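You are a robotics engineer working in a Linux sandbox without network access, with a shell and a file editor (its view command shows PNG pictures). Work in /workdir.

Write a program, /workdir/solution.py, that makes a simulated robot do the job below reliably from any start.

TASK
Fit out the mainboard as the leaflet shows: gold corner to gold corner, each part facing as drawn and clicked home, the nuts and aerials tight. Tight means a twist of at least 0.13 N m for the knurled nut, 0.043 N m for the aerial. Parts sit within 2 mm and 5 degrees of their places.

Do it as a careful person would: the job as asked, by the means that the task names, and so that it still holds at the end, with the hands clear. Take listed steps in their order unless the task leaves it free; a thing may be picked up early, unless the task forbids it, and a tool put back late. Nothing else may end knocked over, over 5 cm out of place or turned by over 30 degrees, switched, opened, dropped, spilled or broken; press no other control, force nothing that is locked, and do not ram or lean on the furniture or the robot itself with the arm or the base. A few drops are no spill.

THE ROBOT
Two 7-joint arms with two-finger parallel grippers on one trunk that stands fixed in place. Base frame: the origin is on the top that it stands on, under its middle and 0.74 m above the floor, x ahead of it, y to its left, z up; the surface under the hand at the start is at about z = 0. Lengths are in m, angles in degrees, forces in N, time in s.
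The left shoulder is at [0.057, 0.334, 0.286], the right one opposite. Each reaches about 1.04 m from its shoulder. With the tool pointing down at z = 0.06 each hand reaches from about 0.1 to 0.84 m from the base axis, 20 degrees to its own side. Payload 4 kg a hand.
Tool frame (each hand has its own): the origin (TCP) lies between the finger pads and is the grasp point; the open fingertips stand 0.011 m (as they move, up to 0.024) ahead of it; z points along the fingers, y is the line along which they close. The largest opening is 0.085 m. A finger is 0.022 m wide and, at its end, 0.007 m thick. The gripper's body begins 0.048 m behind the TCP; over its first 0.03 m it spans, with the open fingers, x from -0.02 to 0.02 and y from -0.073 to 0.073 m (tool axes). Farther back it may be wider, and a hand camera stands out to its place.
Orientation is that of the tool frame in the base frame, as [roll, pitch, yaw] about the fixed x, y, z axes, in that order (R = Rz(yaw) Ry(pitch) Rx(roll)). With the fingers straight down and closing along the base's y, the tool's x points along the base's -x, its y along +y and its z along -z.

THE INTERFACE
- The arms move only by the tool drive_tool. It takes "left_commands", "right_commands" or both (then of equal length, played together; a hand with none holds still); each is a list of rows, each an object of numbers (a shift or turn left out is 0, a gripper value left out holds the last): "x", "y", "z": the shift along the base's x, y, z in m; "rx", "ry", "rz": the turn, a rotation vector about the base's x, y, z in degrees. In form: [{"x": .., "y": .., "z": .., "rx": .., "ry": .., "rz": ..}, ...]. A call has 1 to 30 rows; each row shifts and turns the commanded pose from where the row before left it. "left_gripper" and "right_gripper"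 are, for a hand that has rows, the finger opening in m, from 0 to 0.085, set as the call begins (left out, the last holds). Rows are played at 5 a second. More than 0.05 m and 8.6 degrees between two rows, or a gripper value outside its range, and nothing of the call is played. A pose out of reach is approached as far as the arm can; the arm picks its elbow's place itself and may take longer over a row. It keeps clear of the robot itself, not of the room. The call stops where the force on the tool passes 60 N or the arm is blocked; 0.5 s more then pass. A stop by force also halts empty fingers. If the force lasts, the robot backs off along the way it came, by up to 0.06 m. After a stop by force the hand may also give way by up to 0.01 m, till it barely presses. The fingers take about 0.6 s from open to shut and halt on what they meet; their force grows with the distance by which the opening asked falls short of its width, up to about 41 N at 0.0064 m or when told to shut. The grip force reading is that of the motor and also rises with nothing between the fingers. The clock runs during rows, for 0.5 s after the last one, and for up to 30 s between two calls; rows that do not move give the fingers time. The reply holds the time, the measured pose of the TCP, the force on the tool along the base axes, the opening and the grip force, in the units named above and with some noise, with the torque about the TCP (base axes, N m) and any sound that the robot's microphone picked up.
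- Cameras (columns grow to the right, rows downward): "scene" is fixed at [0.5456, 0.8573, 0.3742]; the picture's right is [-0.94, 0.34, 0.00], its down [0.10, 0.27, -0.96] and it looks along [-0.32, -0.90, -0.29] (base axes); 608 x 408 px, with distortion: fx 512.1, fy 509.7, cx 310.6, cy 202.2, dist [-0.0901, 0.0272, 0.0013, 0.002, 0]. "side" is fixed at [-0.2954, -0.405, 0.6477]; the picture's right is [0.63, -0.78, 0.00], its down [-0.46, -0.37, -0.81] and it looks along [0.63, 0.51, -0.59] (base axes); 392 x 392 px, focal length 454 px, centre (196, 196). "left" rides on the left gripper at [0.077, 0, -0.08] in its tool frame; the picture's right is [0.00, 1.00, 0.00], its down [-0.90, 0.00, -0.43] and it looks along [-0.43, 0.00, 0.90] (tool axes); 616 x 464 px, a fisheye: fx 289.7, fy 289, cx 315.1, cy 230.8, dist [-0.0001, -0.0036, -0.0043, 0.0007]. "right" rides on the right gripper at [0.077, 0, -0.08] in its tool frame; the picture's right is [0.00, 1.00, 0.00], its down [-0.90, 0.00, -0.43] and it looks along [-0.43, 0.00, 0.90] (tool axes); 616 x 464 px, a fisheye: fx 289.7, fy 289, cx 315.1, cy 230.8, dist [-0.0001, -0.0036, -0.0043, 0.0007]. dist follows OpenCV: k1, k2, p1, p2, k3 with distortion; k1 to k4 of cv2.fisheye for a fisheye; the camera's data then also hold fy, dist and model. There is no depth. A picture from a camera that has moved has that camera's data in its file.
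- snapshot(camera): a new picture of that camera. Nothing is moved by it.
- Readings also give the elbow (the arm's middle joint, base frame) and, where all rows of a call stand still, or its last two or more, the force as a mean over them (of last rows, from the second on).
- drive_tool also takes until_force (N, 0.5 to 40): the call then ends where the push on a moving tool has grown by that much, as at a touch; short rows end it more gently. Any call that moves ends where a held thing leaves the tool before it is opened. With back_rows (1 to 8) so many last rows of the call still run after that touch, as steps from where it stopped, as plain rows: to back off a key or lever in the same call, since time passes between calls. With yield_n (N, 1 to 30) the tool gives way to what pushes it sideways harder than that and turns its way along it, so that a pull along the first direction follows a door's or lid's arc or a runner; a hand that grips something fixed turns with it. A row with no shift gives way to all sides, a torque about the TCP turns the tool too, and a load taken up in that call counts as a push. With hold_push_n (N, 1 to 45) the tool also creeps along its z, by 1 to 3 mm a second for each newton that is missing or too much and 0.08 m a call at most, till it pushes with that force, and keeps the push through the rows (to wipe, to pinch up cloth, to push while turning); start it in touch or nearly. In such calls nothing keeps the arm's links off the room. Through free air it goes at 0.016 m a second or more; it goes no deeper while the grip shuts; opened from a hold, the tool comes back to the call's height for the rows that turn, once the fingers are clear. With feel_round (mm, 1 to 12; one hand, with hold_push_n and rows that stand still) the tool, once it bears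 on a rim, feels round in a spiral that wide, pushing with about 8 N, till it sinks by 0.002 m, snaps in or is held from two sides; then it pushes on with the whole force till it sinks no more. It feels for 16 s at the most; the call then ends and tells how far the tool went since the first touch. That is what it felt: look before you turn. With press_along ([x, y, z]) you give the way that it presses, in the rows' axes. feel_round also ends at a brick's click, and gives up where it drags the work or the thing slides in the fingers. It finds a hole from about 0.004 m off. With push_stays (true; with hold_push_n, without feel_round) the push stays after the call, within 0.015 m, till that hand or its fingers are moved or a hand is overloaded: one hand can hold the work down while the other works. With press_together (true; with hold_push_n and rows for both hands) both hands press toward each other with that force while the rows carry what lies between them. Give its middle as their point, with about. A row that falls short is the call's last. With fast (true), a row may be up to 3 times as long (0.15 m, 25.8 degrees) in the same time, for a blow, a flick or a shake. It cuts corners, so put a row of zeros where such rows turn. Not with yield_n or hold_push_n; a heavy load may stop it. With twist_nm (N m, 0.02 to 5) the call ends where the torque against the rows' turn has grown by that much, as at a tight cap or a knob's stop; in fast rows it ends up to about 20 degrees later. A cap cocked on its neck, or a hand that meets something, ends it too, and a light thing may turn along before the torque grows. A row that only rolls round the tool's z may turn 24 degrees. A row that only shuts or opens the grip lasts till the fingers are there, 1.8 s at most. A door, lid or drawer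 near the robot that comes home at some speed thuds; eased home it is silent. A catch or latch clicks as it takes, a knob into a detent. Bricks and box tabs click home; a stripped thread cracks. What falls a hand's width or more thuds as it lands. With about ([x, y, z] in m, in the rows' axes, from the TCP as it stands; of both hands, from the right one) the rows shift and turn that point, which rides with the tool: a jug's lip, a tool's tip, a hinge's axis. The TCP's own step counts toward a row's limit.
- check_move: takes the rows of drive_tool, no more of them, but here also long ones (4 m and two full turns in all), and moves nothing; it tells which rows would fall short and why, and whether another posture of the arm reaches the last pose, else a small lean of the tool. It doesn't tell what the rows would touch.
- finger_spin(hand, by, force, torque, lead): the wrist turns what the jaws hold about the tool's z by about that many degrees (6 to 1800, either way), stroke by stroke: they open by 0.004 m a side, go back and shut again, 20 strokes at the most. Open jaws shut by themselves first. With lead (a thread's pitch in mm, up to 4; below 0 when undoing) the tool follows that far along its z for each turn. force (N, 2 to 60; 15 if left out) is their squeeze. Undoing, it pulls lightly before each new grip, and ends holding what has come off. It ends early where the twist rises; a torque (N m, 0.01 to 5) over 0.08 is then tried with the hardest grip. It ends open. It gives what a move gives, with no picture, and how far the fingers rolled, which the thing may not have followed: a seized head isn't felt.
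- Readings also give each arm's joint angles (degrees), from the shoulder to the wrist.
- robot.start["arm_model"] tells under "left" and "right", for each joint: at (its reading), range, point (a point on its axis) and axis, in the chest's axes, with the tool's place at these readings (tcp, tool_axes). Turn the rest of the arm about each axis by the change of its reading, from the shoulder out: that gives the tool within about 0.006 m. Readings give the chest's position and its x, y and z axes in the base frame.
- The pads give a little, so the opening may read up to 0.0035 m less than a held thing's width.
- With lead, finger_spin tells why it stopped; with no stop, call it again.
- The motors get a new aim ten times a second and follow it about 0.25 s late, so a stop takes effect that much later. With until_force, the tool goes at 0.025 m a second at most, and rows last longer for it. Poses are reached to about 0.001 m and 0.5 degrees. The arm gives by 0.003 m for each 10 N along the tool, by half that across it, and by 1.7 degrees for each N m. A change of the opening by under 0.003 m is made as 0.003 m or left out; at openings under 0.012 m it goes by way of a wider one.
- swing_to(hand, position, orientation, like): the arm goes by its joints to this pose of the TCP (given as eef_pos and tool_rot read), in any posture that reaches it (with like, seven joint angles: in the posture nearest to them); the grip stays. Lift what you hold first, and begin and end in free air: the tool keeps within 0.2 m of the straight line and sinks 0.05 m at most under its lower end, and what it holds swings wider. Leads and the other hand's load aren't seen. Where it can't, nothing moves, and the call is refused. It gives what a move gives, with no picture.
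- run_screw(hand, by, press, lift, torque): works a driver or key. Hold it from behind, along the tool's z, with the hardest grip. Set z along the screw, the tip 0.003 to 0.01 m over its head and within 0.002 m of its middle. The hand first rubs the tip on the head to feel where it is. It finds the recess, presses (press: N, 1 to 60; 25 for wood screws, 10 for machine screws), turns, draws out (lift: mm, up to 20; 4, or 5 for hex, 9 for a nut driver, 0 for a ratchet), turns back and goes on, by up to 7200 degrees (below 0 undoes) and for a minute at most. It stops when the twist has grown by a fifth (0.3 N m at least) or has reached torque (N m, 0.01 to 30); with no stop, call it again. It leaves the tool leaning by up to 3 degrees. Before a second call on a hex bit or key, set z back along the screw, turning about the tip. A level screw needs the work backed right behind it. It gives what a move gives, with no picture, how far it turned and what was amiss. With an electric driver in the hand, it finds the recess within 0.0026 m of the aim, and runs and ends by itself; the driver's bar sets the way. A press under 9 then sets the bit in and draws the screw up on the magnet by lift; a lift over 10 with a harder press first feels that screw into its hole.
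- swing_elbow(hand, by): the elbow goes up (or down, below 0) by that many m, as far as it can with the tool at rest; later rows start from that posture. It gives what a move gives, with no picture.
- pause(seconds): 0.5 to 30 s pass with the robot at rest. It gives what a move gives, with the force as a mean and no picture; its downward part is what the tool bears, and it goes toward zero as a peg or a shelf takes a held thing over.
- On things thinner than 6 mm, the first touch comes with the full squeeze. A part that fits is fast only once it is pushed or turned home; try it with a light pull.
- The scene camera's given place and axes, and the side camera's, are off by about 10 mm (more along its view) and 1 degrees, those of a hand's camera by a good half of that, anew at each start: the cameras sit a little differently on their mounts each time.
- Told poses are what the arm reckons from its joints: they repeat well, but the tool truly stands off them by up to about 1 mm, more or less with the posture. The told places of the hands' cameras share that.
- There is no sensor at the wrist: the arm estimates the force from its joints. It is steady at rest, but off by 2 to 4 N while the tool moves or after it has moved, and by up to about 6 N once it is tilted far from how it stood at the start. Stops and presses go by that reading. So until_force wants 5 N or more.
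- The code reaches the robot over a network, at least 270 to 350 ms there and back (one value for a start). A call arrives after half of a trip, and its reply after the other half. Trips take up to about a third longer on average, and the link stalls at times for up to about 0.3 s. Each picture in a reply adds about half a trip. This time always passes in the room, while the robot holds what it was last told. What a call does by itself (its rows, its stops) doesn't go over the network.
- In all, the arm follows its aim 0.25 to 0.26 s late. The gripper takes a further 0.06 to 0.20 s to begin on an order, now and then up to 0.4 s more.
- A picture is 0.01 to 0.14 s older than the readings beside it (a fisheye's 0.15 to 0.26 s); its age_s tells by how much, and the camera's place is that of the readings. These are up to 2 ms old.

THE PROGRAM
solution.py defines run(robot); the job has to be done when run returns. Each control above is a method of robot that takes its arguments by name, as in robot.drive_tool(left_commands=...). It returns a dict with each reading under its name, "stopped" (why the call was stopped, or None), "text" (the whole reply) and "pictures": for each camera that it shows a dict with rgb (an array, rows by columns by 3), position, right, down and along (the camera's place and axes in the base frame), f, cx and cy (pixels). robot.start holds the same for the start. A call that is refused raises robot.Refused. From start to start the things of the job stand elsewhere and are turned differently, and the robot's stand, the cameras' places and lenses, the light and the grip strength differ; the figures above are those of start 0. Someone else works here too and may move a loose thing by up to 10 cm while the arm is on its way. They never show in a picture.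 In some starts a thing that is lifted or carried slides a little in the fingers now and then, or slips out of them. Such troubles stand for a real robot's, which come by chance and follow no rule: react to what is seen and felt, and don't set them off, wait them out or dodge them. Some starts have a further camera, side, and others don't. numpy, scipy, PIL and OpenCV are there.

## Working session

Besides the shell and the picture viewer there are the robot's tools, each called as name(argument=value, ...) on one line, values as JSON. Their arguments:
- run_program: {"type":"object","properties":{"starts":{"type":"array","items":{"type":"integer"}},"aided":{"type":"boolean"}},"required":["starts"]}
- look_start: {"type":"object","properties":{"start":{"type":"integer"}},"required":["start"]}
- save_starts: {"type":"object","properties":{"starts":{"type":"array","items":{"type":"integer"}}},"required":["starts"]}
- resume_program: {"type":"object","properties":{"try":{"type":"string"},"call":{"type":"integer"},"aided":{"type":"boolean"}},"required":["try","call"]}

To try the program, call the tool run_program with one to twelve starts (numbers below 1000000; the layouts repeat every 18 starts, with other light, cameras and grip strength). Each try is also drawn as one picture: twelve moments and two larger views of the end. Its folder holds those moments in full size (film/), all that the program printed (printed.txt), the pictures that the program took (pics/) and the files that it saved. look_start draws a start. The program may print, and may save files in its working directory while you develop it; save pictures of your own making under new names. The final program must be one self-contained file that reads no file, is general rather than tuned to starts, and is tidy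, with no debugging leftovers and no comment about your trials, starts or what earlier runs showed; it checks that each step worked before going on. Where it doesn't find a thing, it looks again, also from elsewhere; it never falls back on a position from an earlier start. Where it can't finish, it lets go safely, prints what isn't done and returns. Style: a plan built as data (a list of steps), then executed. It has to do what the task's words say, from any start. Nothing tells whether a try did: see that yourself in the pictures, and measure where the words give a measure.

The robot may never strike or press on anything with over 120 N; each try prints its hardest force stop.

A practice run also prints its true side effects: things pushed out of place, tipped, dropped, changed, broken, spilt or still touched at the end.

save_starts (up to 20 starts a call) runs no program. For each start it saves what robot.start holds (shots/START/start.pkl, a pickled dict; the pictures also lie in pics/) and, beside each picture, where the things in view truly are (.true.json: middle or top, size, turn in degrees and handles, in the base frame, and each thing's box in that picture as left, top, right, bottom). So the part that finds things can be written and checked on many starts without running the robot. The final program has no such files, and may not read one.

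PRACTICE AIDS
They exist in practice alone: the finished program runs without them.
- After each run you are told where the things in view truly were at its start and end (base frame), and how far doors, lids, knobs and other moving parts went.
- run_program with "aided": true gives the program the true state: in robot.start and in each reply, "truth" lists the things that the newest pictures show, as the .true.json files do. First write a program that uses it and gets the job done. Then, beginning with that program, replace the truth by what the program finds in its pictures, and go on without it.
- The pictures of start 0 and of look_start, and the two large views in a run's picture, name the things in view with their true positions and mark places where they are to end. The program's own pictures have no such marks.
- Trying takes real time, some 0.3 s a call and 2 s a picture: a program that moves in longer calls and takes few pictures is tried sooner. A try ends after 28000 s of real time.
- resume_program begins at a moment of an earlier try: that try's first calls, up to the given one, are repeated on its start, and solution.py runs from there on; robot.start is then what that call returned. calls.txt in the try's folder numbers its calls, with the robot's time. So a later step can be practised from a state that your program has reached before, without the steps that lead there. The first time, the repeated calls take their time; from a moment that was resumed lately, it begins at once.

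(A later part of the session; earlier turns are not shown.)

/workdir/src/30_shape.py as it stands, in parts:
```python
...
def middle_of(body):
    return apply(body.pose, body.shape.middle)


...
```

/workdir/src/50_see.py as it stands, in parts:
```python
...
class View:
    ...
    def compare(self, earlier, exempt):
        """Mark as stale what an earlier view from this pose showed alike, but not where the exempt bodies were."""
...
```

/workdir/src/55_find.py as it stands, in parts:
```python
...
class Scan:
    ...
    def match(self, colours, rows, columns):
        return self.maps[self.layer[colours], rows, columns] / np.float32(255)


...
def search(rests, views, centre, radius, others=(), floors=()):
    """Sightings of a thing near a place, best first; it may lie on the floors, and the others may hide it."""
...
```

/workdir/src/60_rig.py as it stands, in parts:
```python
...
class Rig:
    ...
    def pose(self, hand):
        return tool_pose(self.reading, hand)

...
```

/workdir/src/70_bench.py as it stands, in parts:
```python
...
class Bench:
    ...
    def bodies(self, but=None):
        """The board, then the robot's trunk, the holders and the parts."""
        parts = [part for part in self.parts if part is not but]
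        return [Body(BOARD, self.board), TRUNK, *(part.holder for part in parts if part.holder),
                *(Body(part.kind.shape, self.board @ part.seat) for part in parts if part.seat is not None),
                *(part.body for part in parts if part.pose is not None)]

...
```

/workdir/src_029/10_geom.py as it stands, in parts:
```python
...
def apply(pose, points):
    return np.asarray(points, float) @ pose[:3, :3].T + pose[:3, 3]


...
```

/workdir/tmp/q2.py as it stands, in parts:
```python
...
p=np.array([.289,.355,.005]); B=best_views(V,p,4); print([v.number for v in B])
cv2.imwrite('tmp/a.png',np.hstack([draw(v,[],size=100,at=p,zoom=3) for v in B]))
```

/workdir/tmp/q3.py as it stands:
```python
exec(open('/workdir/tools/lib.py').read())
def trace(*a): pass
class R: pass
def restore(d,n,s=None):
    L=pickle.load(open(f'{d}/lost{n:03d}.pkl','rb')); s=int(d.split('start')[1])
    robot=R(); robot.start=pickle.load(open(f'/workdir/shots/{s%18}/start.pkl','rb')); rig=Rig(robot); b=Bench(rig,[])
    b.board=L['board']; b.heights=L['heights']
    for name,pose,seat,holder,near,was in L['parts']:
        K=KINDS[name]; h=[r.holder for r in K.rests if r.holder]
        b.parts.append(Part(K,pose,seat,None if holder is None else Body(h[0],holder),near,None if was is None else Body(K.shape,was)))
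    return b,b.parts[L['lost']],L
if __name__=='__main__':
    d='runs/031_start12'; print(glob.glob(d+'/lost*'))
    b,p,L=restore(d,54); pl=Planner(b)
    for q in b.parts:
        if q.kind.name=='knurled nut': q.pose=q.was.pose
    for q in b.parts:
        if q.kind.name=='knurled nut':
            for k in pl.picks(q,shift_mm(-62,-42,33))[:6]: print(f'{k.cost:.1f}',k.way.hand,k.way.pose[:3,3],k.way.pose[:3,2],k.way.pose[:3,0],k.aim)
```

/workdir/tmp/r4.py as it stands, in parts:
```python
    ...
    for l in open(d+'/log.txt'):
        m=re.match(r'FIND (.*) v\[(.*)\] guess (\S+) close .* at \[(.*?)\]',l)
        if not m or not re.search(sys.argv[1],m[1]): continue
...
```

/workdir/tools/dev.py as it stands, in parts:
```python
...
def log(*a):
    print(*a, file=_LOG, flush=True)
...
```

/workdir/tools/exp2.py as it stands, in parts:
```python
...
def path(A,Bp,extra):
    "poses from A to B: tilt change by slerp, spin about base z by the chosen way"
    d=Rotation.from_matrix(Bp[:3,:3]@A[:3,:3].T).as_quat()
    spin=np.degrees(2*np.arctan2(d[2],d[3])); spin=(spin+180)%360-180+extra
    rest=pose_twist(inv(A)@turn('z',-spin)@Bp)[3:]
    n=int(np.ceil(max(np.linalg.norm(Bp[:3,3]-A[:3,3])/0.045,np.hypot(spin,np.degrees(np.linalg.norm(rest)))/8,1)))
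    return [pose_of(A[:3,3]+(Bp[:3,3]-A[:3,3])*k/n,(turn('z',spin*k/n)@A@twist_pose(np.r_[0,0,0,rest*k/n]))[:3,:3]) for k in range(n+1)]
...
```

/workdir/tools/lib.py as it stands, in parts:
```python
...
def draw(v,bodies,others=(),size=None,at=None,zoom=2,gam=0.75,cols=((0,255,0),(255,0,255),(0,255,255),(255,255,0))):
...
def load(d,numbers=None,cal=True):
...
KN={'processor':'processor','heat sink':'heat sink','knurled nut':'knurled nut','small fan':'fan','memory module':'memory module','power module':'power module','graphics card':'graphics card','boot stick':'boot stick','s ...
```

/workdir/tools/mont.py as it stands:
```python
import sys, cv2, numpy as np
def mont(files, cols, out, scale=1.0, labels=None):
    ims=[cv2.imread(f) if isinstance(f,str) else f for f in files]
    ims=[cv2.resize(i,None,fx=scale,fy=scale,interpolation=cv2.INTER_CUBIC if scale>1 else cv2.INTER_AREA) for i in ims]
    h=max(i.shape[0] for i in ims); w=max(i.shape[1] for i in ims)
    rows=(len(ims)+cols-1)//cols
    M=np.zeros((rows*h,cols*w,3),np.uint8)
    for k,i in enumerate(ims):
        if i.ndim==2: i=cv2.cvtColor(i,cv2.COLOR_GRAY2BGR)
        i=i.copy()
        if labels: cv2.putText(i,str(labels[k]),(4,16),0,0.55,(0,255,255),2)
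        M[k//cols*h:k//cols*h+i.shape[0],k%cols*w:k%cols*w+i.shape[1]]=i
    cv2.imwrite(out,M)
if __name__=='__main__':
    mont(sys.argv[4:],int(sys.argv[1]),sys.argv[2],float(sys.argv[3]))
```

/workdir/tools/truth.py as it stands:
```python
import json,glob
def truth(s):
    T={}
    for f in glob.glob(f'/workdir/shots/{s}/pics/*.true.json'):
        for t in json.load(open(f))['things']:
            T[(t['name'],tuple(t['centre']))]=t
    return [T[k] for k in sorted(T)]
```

run_program(starts=[12,15,13,14], aided=true)

```text
start 12: the program ran to its end; ended at 4604 s after 1935 calls; force stops 0; side effects: none; picture: runs/035_start12/film.png
truly, at the start (base frame, m): mainboard test stand middle [0.274, -0.111, 0.021], turned -93.0 degrees; processor middle [0.418, -0.181, 0.021], turned -90.0 degrees; heat sink middle [0.294, -0.329, 0.019], turned -110.0 degrees; memory module middle [0.243, 0.074, 0.023], turned -90.0 degrees; memory module middle [0.243, 0.116, 0.023], turned -90.0 degrees; graphics card middle [0.412, -0.077, 0.04], turned -90.0 degrees; power module middle [0.216, 0.208, 0.005], turned -67.0 degrees; solid-state drive middle [0.223, 0.16, 0.056], turned -90.0 degrees; boot stick middle [0.309, 0.158, 0.027], turned -90.0 degrees; small fan middle [0.118, -0.044, 0.008], turned 42.0 degrees; knurled nut middle [0.04, -0.251, 0.01], turned 83.0 degrees; aerial middle [0.393, 0.12, 0.041], turned -90.0 degrees; knurled nut middle [0.088, -0.223, 0.01], turned 169.0 degrees; aerial middle [0.368, 0.164, 0.041], turned -90.0 degrees; mainboard leaflet middle [0.561, -0.107, 0.133], turned -90.0 degrees; display module middle [0.376, 0.33, 0.007], turned -90.0 degrees
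truly, at the end (base frame, m): mainboard test stand middle [0.273, -0.111, 0.021], turned -93.0 degrees; processor middle [0.381, -0.178, 0.01], turned -90.0 degrees; heat sink middle [0.292, -0.049, 0.047], turned -92.0 degrees; memory module middle [0.285, -0.111, 0.037], turned -93.0 degrees; memory module middle [0.285, -0.091, 0.025], turned -93.0 degrees; graphics card middle [0.412, -0.077, 0.04], turned -90.0 degrees; power module middle [0.216, 0.208, 0.005], turned -67.0 degrees; solid-state drive middle [0.223, 0.16, 0.056], turned -90.0 degrees; boot stick middle [0.309, 0.158, 0.027], turned -90.0 degrees; small fan middle [0.292, -0.049, 0.067], turned 87.0 degrees; knurled nut middle [0.168, -0.124, 0.009], turned 39.0 degrees; aerial middle [0.393, 0.12, 0.041], turned -90.0 degrees; knurled nut middle [0.234, -0.047, 0.047], turned -36.0 degrees; aerial middle [0.368, 0.164, 0.041], turned -90.0 degrees; valve plate middle [0.288, -0.545, 0.01], turned -90.0 degrees; upper case middle [0.393, 0.635, 0.026], turned -90.0 degrees
processor: forced drop
processor: no hand can take it
processor: no hand can take it
processor: no hand can take it
processor: no hand can take it
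processor: no hand can take it
processor: no hand can take it
heat sink: forced drop
knurled nut: forced drop
knurled nut: forced drop
knurled nut: it cannot be taken there with this grip
knurled nut: no hand can take it
knurled nut: the left hand is 46 mm and 0 degrees from where it should be
knurled nut: the left hand is 56 mm and 0 degrees from where it should be
knurled nut: the left hand is 57 mm and 0 degrees from where it should be
knurled nut: the left hand is 47 mm and 0 degrees from where it should be
knurled nut: the left hand is 34 mm and 0 degrees from where it should be
knurled nut: the left hand is 35 mm and 0 degrees from where it should be
fan: forced drop
fan: no hand can take it
fan: no hand can take it
fan: no hand can take it
memory module: forced drop
memory module: forced drop
memory module: no hand can take it
memory module: no hand can take it
memory module: no hand can take it
memory module: no hand can take it
memory module: no hand can take it
memory module: the fingers did not get it
memory module: no hand can take it
Not done: processor, knurled nut, memory module

start 15: the program ran to its end; ended at 6739 s after 2951 calls; force stops 0; side effects: none; picture: runs/035_start15/film.png
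truly, at the start (base frame, m): mainboard test stand middle [0.249, 0.038, 0.021], turned 5.0 degrees; processor middle [0.468, -0.031, 0.021], turned -90.0 degrees; heat sink middle [0.111, -0.166, 0.019], turned -55.0 degrees; memory module middle [0.293, 0.224, 0.023], turned -90.0 degrees; memory module middle [0.293, 0.266, 0.023], turned -90.0 degrees; graphics card middle [0.462, 0.073, 0.04], turned -90.0 degrees; power module middle [0.566, 0.32, 0.005], turned -96.0 degrees; solid-state drive middle [0.273, 0.31, 0.056], turned -90.0 degrees; boot stick middle [0.359, 0.308, 0.027], turned -90.0 degrees; small fan middle [0.453, -0.204, 0.008], turned 136.0 degrees; knurled nut middle [0.364, -0.105, 0.01], turned 58.0 degrees; aerial middle [0.443, 0.27, 0.041], turned -90.0 degrees; knurled nut middle [0.244, -0.112, 0.01], turned -159.0 degrees; aerial middle [0.418, 0.314, 0.041], turned -90.0 degrees; mainboard leaflet middle [0.615, 0.025, 0.133], turned -93.0 degrees; display module middle [0.426, 0.48, 0.007], turned -90.0 degrees
truly, at the end (base frame, m): mainboard test stand middle [0.243, 0.035, 0.021], turned 5.0 degrees; processor middle [0.417, -0.02, 0.003], turned -73.0 degrees; heat sink middle [0.18, 0.047, 0.047], turned -175.0 degrees; memory module middle [0.242, 0.047, 0.037], turned 5.0 degrees; memory module middle [0.267, 0.049, 0.037], turned 5.0 degrees; graphics card middle [0.403, 0.012, 0.015], turned -83.0 degrees; power module middle [0.303, 0.076, 0.039], turned 5.0 degrees; solid-state drive middle [0.273, 0.31, 0.056], turned -90.0 degrees; boot stick middle [0.359, 0.308, 0.027], turned -90.0 degrees; small fan middle [0.18, 0.047, 0.067], turned -85.0 degrees; knurled nut middle [0.34, 0.032, 0.018], turned -78.0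 degrees; aerial middle [0.443, 0.27, 0.041], turned -90.0 degrees; knurled nut middle [0.185, -0.012, 0.047], turned 99.0 degrees; aerial middle [0.418, 0.314, 0.041], turned -90.0 degrees; transformer middle [0.363, 0.587, 0.019], turned -90.0 degrees; air filter middle [0.298, 0.54, 0.01], turned -90.0 degrees
processor: forced drop
processor: stopped in row 7 (right hand): the held thing left the tool
processor: no hand can take it
processor: no hand can take it
processor: no hand can take it
processor: no hand can take it
processor: no hand can take it
heat sink: forced drop
knurled nut: forced drop
knurled nut: the fingers did not get it
knurled nut: the fingers did not get it
knurled nut: forced drop
knurled nut: it does not get tight
knurled nut: stopped in row 15 (left hand): the held thing left the tool
knurled nut: the fingers did not get it
knurled nut: it is no longer where it was
knurled nut: it is no longer where it was
knurled nut: it is no longer where it was
knurled nut: it is no longer where it was
fan: forced drop
fan: it does not go home
fan: it does not go home
fan: stopped in row 24 (right hand): the held thing left the tool
memory module: forced drop
memory module: forced drop
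power module: forced drop
graphics card: forced drop
graphics card: the fingers did not get it
graphics card: the fingers did not get it
graphics card: the fingers did not get it
graphics card: the fingers did not get it
graphics card: the fingers did not get it
graphics card: the fingers did not get it
Not done: processor, knurled nut, graphics card

start 13: the program ran to its end; ended at 6088 s after 2459 calls; force stops 0; side effects: none; picture: runs/035_start13/film.png
truly, at the start (base frame, m): mainboard test stand middle [0.324, 0.04, 0.021], turned -87.0 degrees; processor middle [0.469, -0.034, 0.021], turned -91.0 degrees; heat sink middle [0.134, -0.133, 0.019], turned -12.0 degrees; memory module middle [0.293, 0.224, 0.023], turned -90.0 degrees; memory module middle [0.293, 0.266, 0.023], turned -90.0 degrees; graphics card middle [0.462, 0.073, 0.04], turned -90.0 degrees; power module middle [0.152, 0.147, 0.005], turned -130.0 degrees; solid-state drive middle [0.273, 0.31, 0.056], turned -90.0 degrees; boot stick middle [0.359, 0.308, 0.027], turned -90.0 degrees; small fan middle [0.133, 0.033, 0.008], turned -121.0 degrees; knurled nut middle [0.293, -0.254, 0.01], turned -8.0 degrees; aerial middle [0.443, 0.27, 0.041], turned -90.0 degrees; knurled nut middle [0.488, -0.221, 0.01], turned -81.0 degrees; aerial middle [0.418, 0.314, 0.041], turned -90.0 degrees; mainboard leaflet middle [0.621, 0.103, 0.133], turned -90.0 degrees; timer knob middle [0.298, 0.427, 0.007], turned -90.0 degrees
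truly, at the end (base frame, m): mainboard test stand middle [0.324, 0.04, 0.021], turned -87.0 degrees; processor middle [0.35, 0.018, 0.028], turned -91.0 degrees; heat sink middle [0.33, 0.121, 0.046], turned -92.0 degrees; memory module middle [0.293, 0.224, 0.023], turned -90.0 degrees; memory module middle [0.293, 0.266, 0.023], turned -90.0 degrees; graphics card middle [0.462, 0.073, 0.04], turned -90.0 degrees; power module middle [0.152, 0.147, 0.005], turned -130.0 degrees; solid-state drive middle [0.273, 0.31, 0.056], turned -90.0 degrees; boot stick middle [0.359, 0.308, 0.027], turned -90.0 degrees; small fan middle [0.472, -0.191, 0.008], turned 45.0 degrees; knurled nut middle [0.395, 0.106, 0.047], turned 75.0 degrees; aerial middle [0.443, 0.27, 0.041], turned -90.0 degrees; knurled nut middle [0.265, 0.079, 0.032], turned 57.0 degrees; aerial middle [0.418, 0.314, 0.041], turned -90.0 degrees; transformer middle [0.363, 0.587, 0.019], turned -90.0 degrees; air filter middle [0.298, 0.54, 0.01], turned -90.0 degrees
processor: forced drop
processor: no hand can take it
processor: no hand can take it
processor: it is no longer where it was
processor: no hand can take it
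processor: no hand can take it
processor: no hand can take it
heat sink: forced drop
heat sink: it is no longer where it was
heat sink: it is no longer where it was
heat sink: it is no longer where it was
knurled nut: forced drop
knurled nut: forced drop
knurled nut: it is no longer where it was
knurled nut: the fingers did not get it
knurled nut: it is no longer where it was
knurled nut: the fingers did not get it
knurled nut: it is no longer where it was
knurled nut: the fingers did not get it
knurled nut: it is no longer where it was
knurled nut: it is no longer where it was
knurled nut: it does not get tight
fan: forced drop
fan: it does not go home
fan: it does not go home
fan: it does not go home
fan: it does not go home
fan: it does not go home
fan: it does not go home
Not done: processor, knurled nut, fan

start 14: the program ran to its end; ended at 5532 s after 2380 calls; force stops 0; side effects: none; picture: runs/035_start14/film.png
truly, at the start (base frame, m): mainboard test stand middle [0.319, -0.058, 0.021], turned -89.0 degrees; processor middle [0.468, -0.131, 0.021], turned -90.0 degrees; heat sink middle [0.288, -0.258, 0.019], turned -94.0 degrees; memory module middle [0.293, 0.124, 0.023], turned -90.0 degrees; memory module middle [0.293, 0.166, 0.023], turned -90.0 degrees; graphics card middle [0.462, -0.027, 0.04], turned -90.0 degrees; power module middle [0.535, 0.251, 0.005], turned -21.0 degrees; solid-state drive middle [0.273, 0.21, 0.056], turned -90.0 degrees; boot stick middle [0.359, 0.208, 0.027], turned -90.0 degrees; small fan middle [0.402, -0.358, 0.008], turned -61.0 degrees; knurled nut middle [0.157, -0.265, 0.01], turned -172.0 degrees; aerial middle [0.443, 0.17, 0.041], turned -90.0 degrees; knurled nut middle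 [0.181, -0.207, 0.01], turned 9.0 degrees; aerial middle [0.418, 0.214, 0.041], turned -90.0 degrees; mainboard leaflet middle [0.617, -0.078, 0.133], turned -88.0 degrees; timer knob middle [0.298, 0.327, 0.007], turned -90.0 degrees
truly, at the end (base frame, m): mainboard test stand middle [0.319, -0.058, 0.021], turned -89.0 degrees; processor middle [0.333, 0.005, 0.025], turned -89.0 degrees; heat sink middle [0.334, 0.004, 0.047], turned -89.0 degrees; memory module middle [0.328, -0.038, 0.025], turned -89.0 degrees; memory module middle [0.331, -0.058, 0.037], turned -89.0 degrees; graphics card middle [0.492, -0.024, 0.016], turned -89.0 degrees; power module middle [0.355, -0.12, 0.039], turned -89.0 degrees; solid-state drive middle [0.273, 0.21, 0.056], turned -90.0 degrees; boot stick middle [0.359, 0.208, 0.027], turned -90.0 degrees; small fan middle [0.334, 0.004, 0.067], turned 91.0 degrees; knurled nut middle [0.391, 0.006, 0.047], turned -1.0 degrees; aerial middle [0.443, 0.17, 0.041], turned -90.0 degrees; knurled nut middle [0.275, 0.003, 0.047], turned 148.0 degrees; aerial middle [0.418, 0.214, 0.041], turned -90.0 degrees; transformer middle [0.363, 0.487, 0.019], turned -90.0 degrees; relay middle [0.298, 0.497, 0.01], turned -90.0 degrees
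processor: forced drop
processor: no hand can take it
processor: no hand can take it
processor: no hand can take it
processor: no hand can take it
processor: no hand can take it
processor: no hand can take it
heat sink: forced drop
knurled nut: forced drop
knurled nut: forced drop
fan: forced drop
memory module: forced drop
memory module: forced drop
memory module: it is not in the fingers as it should be
memory module: stopped in row 1 (right hand): the held thing left the tool
memory module: the fingers did not get it
memory module: no hand can take it
memory module: no hand can take it
memory module: no hand can take it
memory module: the fingers did not get it
memory module: no hand can take it
memory module: no hand can take it
power module: forced drop
graphics card: forced drop
graphics card: the fingers did not get it
graphics card: the fingers did not get it
graphics card: no hand can take it
graphics card: it is no longer where it was
graphics card: the fingers did not get it
graphics card: no hand can take it
Not done: processor, memory module, graphics card
```

```bash
cd /workdir; for s in 12 13 14 15; do echo == $s; grep -E '^(DROP|FOUND|NOTFOUND|FAILED)' runs/035_start$s/log.txt | awk '/^DROP/{n=0} {if(n<2||/^FAILED/)print; n++}' | cut -c1-130 | paste -sd' ' | sed 's/ DROP/\nDROP/g'; done
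```

```text
== 12
DROP processor 3 20 [ 362. -175.   53.]  FOUND processor 9s at [ 380. -177.   11.] err [0.1 0.7 1.2] yaw 1 tilt 5/3 FAILED processor
DROP heat sink 13 23 [ 292. -138.   70.]  FOUND heat sink 18s at [ 295. -153.   45.] err [ 0.7  0.2 -0.8] yaw -179 tilt 15/17
DROP knurled nut 12 37 [ 183. -131.   57.]  FOUND knurled nut 10s at [ 168. -123.   10.] err [-0.1  1.1  0.5] yaw -135 tilt 78/78
DROP knurled nut 5 45 [ 120. -141.   49.]  FOUND knurled nut 9s at [ 109. -161.    8.] err [ 0.8  0.1 -0.7] yaw -140 tilt 74/78 FAILED knurled nut
DROP fan 13 21 [238. -47.  93.]  FOUND fan 9s at [219. -32.  50.] err [ 0.3 -0.1  0.3] yaw -47 tilt 73/73
DROP memory module 11 16 [278. -83. 112.]  thud FOUND memory module 13s at [ 276. -126.   29.] err [-0.2 -0.3 -0.4] yaw -97 tilt 90/90
DROP memory module 18 20 [ 285. -111.   82.]  FOUND memory module 13s at [284. -91.  26.] err [-0.7  0.   0.8] yaw 1 tilt 71/72 FAILED memory module
== 13
DROP processor 13 21 [341.  44.  49.]  FOUND processor 10s at [390.  15.  13.] err [ 40.7  -1.6 -15. ] yaw 3 tilt 175/1 FAILED processor
DROP heat sink 22 25 [337. 101.  88.]  FOUND heat sink 12s at [327.  87.  55.] err [-3.   0.3  9.3] yaw -114 tilt 45/11
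DROP knurled nut 40 45 [270.  89.  77.]  FOUND knurled nut 14s at [265.  78.  59.] err [-0.1 -0.6 27.2] yaw 168 tilt 175/0
DROP knurled nut 25 30 [264.  76. 109.]  FOUND knurled nut 8s at [298.  61.  41.] err [-0.8  0.6  9.1] yaw 145 tilt 174/180 FAILED knurled nut
DROP fan 2 19 [159.  43.  47.]  FOUND fan 11s at [144.  33.   8.] err [ 0.5 -0.5 -0.3] yaw -90 tilt 0/0 FAILED fan
== 14
DROP processor 19 21 [333.   3.  67.]  FOUND processor 9s at [ 384. -107.    7.] err [  49.8 -112.1  -18. ] yaw -1 tilt 174/0 FAILED processor
DROP heat sink 2 22 [ 294. -219.   67.]  FOUND heat sink 11s at [ 291. -234.   19.] err [-0.6 -0.5 -0.5] yaw 0 tilt 0/0
DROP knurled nut 3 31 [ 218. -166.   49.]  FOUND knurled nut 10s at [ 208. -182.    9.] err [-0.1 -0.2 -0.4] yaw 107 tilt 83/78
DROP knurled nut 0 23 [ 157. -266.   39.]  FOUND knurled nut 7s at [ 143. -268.    8.] err [-1.3 -1.1 -1. ] yaw -135 tilt 79/78
DROP fan 19 29 [349. -80.  89.]  FOUND fan 9s at [ 354. -107.   37.] err [-0.3 -0.7  0.2] yaw -91 tilt 8/8
DROP memory module 13 15 [330. -58.  82.]  FOUND memory module 15s at [327. -39.  25.] err [-0.9 -0.7  0.2] yaw 1 tilt 70/69
DROP memory module 14 19 [325. -29. 112.]  FOUND memory module 12s at [325. -68.  28.] err [-0.  -0.3  0. ] yaw 0 tilt 82/83 FAILED memory module
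DROP power module 32 36 [ 355. -122.   69.]  FOUND power module 11s at [ 424. -135.   11.] err [-0.9 -1.2 -0. ] yaw -2 tilt 114/107
DROP graphics card 8 18 [338. -16. 129.]  thud FOUND graphics card 10s at [490. -26.  12.] err [-1.5 -1.7 -3.7] yaw 0 tilt 80/68 FAILED graphics card
== 15
DROP processor 1 26 [442. -35.  43.]  FOUND processor 9s at [460. -31.  21.] err [ 0.1 -0.1 -0.3] yaw -0 tilt 0/0 FAILED processor
DROP heat sink 2 22 [ 130. -148.   59.]  FOUND heat sink 9s at [ 117. -159.   19.] err [0.1 0.4 0. ] yaw 0 tilt 0/0
DROP knurled nut 40 46 [193. -24.  76.]  FOUND knurled nut 9s at [237.   4.  25.] err [ 0.7  1.  -7.1] yaw -70 tilt 10/180
DROP knurled nut 16 52 [ 285. -126.   54.]  FOUND knurled nut 10s at [ 271. -108.    9.] err [ 0.3 -0.5 -1.4] yaw 90 tilt 90/90 FAILED knurled nut
DROP fan 21 38 [ 217. -123.   47.]  FOUND fan 8s at [ 222. -138.    7.] err [-0.1  0.1 -1.5] yaw 180 tilt 180/0
DROP memory module 10 18 [257.  99.  68.]  FOUND memory module 16s at [276. 103.  30.] err [-0.2 -0.2 -0.9] yaw -1 tilt 79/80
DROP memory module 2 8 [293. 244.  61.]  FOUND memory module 12s at [292. 265.  22.] err [-0.5  0.9 -1.2] yaw 0 tilt 9/7
DROP power module 34 48 [347. -22.  62.]  FOUND power module 11s at [333. -16.  30.] err [ 0.5 -0.6 -0.3] yaw 15 tilt 103/98
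DROP graphics card 6 31 [426.  -4.  74.]  FOUND graphics card 11s at [403.  12.  14.] err [-0.1 -0.5 -1.3] yaw 0 tilt 90/87 FAILED graphics card
```

```bash
cd /workdir && cat > tmp/q5.py <<'EOF'
exec(open('/workdir/tools/lib.py').read())
import re
ims=[]
for d in sys.argv[1:]:
    L=open(d+'/log.txt').read().split('\n'); armed=False
    for l in L:
        if l.startswith('DROP'): armed=True; name=re.match(r'DROP (.*?) \d',l)[1]; at=np.array(re.search(r'\[(.*?)\]',l)[1].split(),float)/1000
        m=re.match(r'FIND (.*?) v\[(\d+)',l)
        if m and armed:
            armed=False; v=load(d,[int(m[2])])[0]
            ts=[t for t in v.truth if KN.get(t['name'])==name]
            if not ts: continue
            c=min(ts,key=lambda t:np.linalg.norm((np.array(t['centre'])-at)[:2]))['centre']
            im=draw(v,[],size=200,at=c,zoom=1); cv2.putText(im,f"{d[-2:]} {name[:6]} v{m[2]}",(3,14),0,0.45,(0,255,255),1); ims.append(im)
while len(ims)%7: ims.append(0*ims[0])
cv2.imwrite('tmp/a.png',np.vstack([np.hstack(ims[i:i+7]) for i in range(0,len(ims),7)]))
EOF
python3 tmp/q5.py runs/035_start1{2,3,4,5}
```

```text
(no output)
```

View /workdir/tmp/a.png

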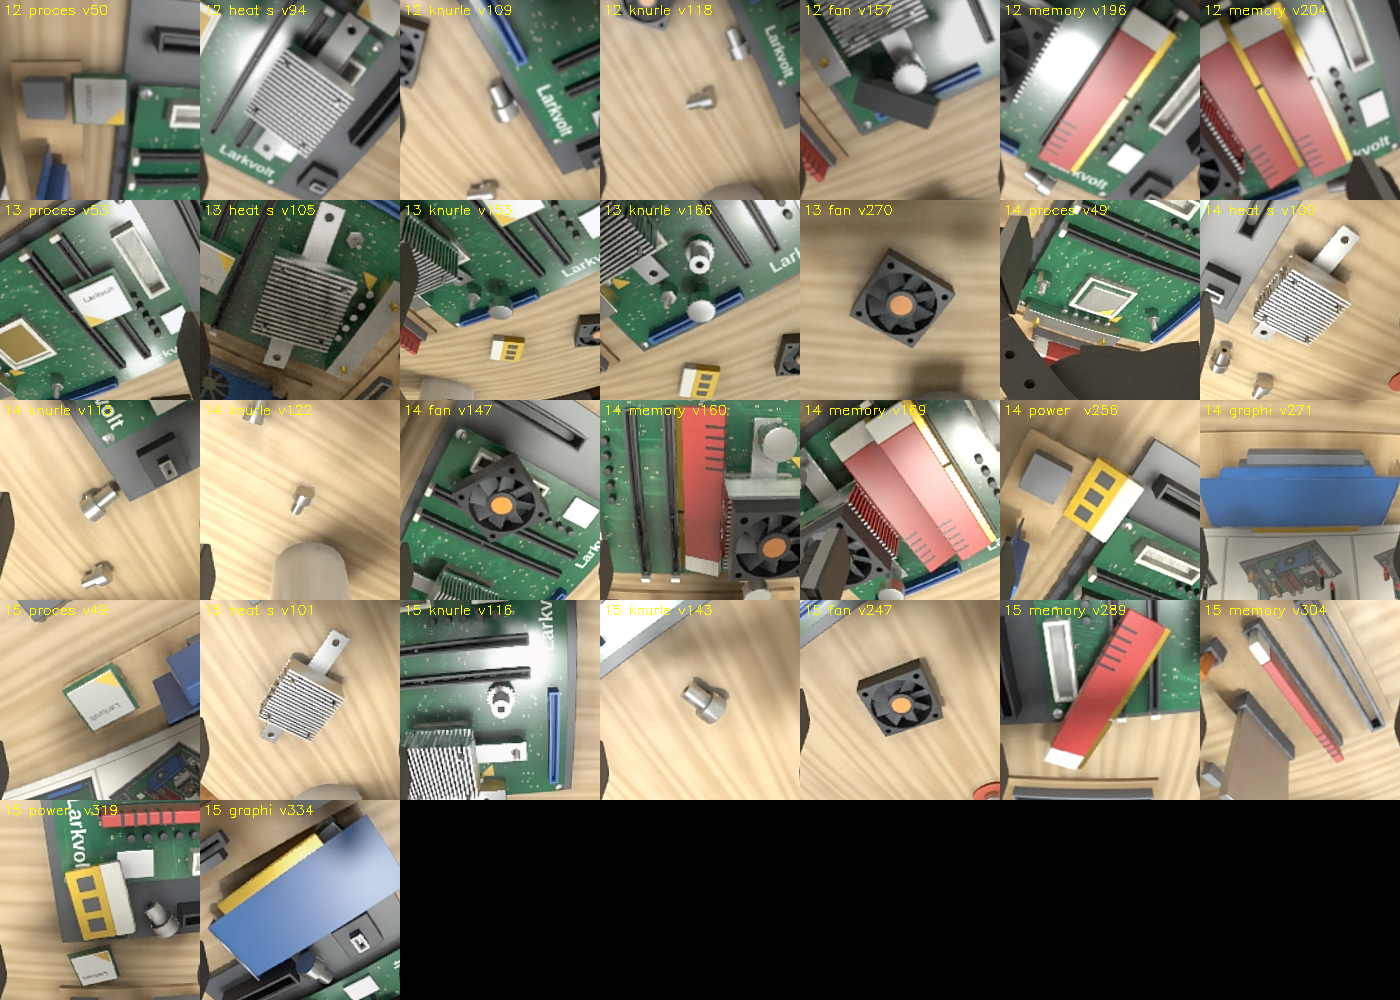

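```bash
cd /workdir && cat > tools/lost.py <<'EOF'
exec(open('/workdir/tmp/q3.py').read().split("if __name__")[0])
import re
def cases(*dirs):
    "first loss after each drop / real slip"
    out=[]
    for d in dirs:
        L=open(d+'/log.txt').read().split('\n'); armed=False; c=None; n=0
        for l in L:
            m=re.match(r'  look (\d+)',l)
            if m: n=int(m[1])+1
            if l.startswith('DROP') or ('TROUBLE' in l and 'left the tool' in l): armed=True
            m=re.match(r'AGAIN (\d+) (\d+)',l)
            if m and armed:
                armed=False; c=dict(d=d,n=int(m[1]),again=[],close=[])
                if os.path.exists(f"{d}/lost{c['n']:03d}.pkl"): out.append(c)
            if m and c is not None and not c['close']: c['again'].append((int(m[1]),int(m[2])))
            m=re.match(r'FIND (.*?) v\[(.*?)\]',l)
            if m and c is not None: c['close'].append([int(x) for x in m[2].split(',')])
            if l.startswith(('FOUND','NOTFOUND')): c=None
    return out
def setup(c):
    b,p,L=restore(c['d'],c['n']); nums=sorted({n for a in c['again'] for n in a}|{n for k in c['close'] for n in k}|set(range(0,16,5)))
    V={v.number:v for v in load(c['d'],nums)}
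    for v in V.values(): pass
    for n,o in c['again']: V[n].compare(V[o],[p.was]*bool(p.was))
    ts=[t for v in V.values() if v.number>=c['n'] for t in v.truth or () if KN.get(t['name'])==p.kind.name]
    known=[middle_of(x) for x in b.bodies(but=p) if x.shape is p.kind.shape]
    ts=[t for t in ts if all(np.linalg.norm(k-t['centre'])>0.008 for k in known)] or ts
    t=min(ts,key=lambda t:np.linalg.norm((np.array(t['centre'])-p.lost_near)[:2]))
    c['name']=f"{c['d'][5:8]}_{c['d'].split('start')[1]}/{c['n']} {p.kind.name[:6]}"
    return b,p,L,[V[n] for n,o in c['again']],[[V[n] for n in k] for k in c['close']],t,V
def err(p,pose,t):
    m=apply(pose,p.kind.shape.middle); return np.linalg.norm(m-t['centre'])*1000, np.degrees(np.arccos(np.clip(pose[2,2],-1,1)))-t['tilt']
EOF
cat > tmp/q6.py <<'EOF'
exec(open('/workdir/tools/lost.py').read())
C=cases(*sorted(glob.glob('runs/035_*'))); print(len(C)); ims=[]
for k in map(int,sys.argv[1:]):
    c=C[k]; b,p,L,A,K,t,V=setup(c); row=[]
    for v in A[:2]:
        row.append(draw(v,[],size=170,at=t['centre'],zoom=2)); keep=v.rgb; v.rgb=np.where(v.stale[...,None],keep//4,keep); row.append(draw(v,[],size=170,at=t['centre'],zoom=2))
    cv2.putText(row[0],c['name'],(3,14),0,0.5,(0,255,255),1); ims.append(np.hstack(row))
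cv2.imwrite('tmp/a.png',np.vstack(ims))
for k,c in enumerate(C): print(k,c['d'][-2:],c['n'],end=' | ')
EOF
python3 tmp/q6.py 7 9 12
```

```text
34
0 12 47 | 1 12 91 | 2 12 105 | 3 12 114 | 4 12 153 | 5 12 192 | 6 12 201 | 7 13 49 | 8 13 101 | 9 13 149 | 10 13 162 | 11 13 266 | 12 14 45 | 13 14 96 | 14 14 109 | 15 14 118 | 16 14 143 | 17 14 156 | 18 14 165 | 19 14 183 | 20 14 252 | 21 14 267 | 22 15 45 | 23 15 54 | 24 15 97 | 25 15 112 | 26 15 139 | 27 15 171 | 28 15 243 | 29 15 270 | 30 15 285 | 31 15 300 | 32 15 315 | 33 15 330 | 
```

```bash
cd /workdir && ls && wc -l src/*.py tools/*.py && cat tools/mk.sh && ls runs | tail -20
```

```text
pics
runs
shots
solution.py
src
src_029
start0
tmp
tools
    90 src/10_geom.py
    83 src/20_kin.py
   189 src/30_shape.py
    82 src/40_things.py
   113 src/45_kinds.py
   240 src/50_see.py
   147 src/55_find.py
   157 src/60_rig.py
   302 src/70_bench.py
   182 src/80_plan.py
   375 src/90_job.py
    19 tools/b8.py
    30 tools/base.py
    44 tools/calib.py
    30 tools/cam.py
    55 tools/dev.py
    29 tools/dims.py
    37 tools/drop.py
    50 tools/exp.py
    81 tools/exp2.py
    59 tools/lib.py
    33 tools/lost.py
    47 tools/meas.py
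    15 tools/mont.py
    10 tools/pk.py
    11 tools/side.py
     3 tools/sub.py
     7 tools/truth.py
    20 tools/vis.py
  2540 total
#!/bin/bash
cd /workdir; cat src/*.py tools/dev.py "$@" > solution.py; python3 -c "import ast;ast.parse(open('solution.py').read())" && wc -l solution.py; python3 -m pyflakes solution.py 2>/dev/null | head
029_start19
029_start5
029_start6
029_start7
029_start9
030_start9
031_start11
031_start12
032_start12
033_start12
034_start12
034_start13
034_start14
034_start15
034_start16
034_start17
035_start12
035_start13
035_start14
035_start15
```

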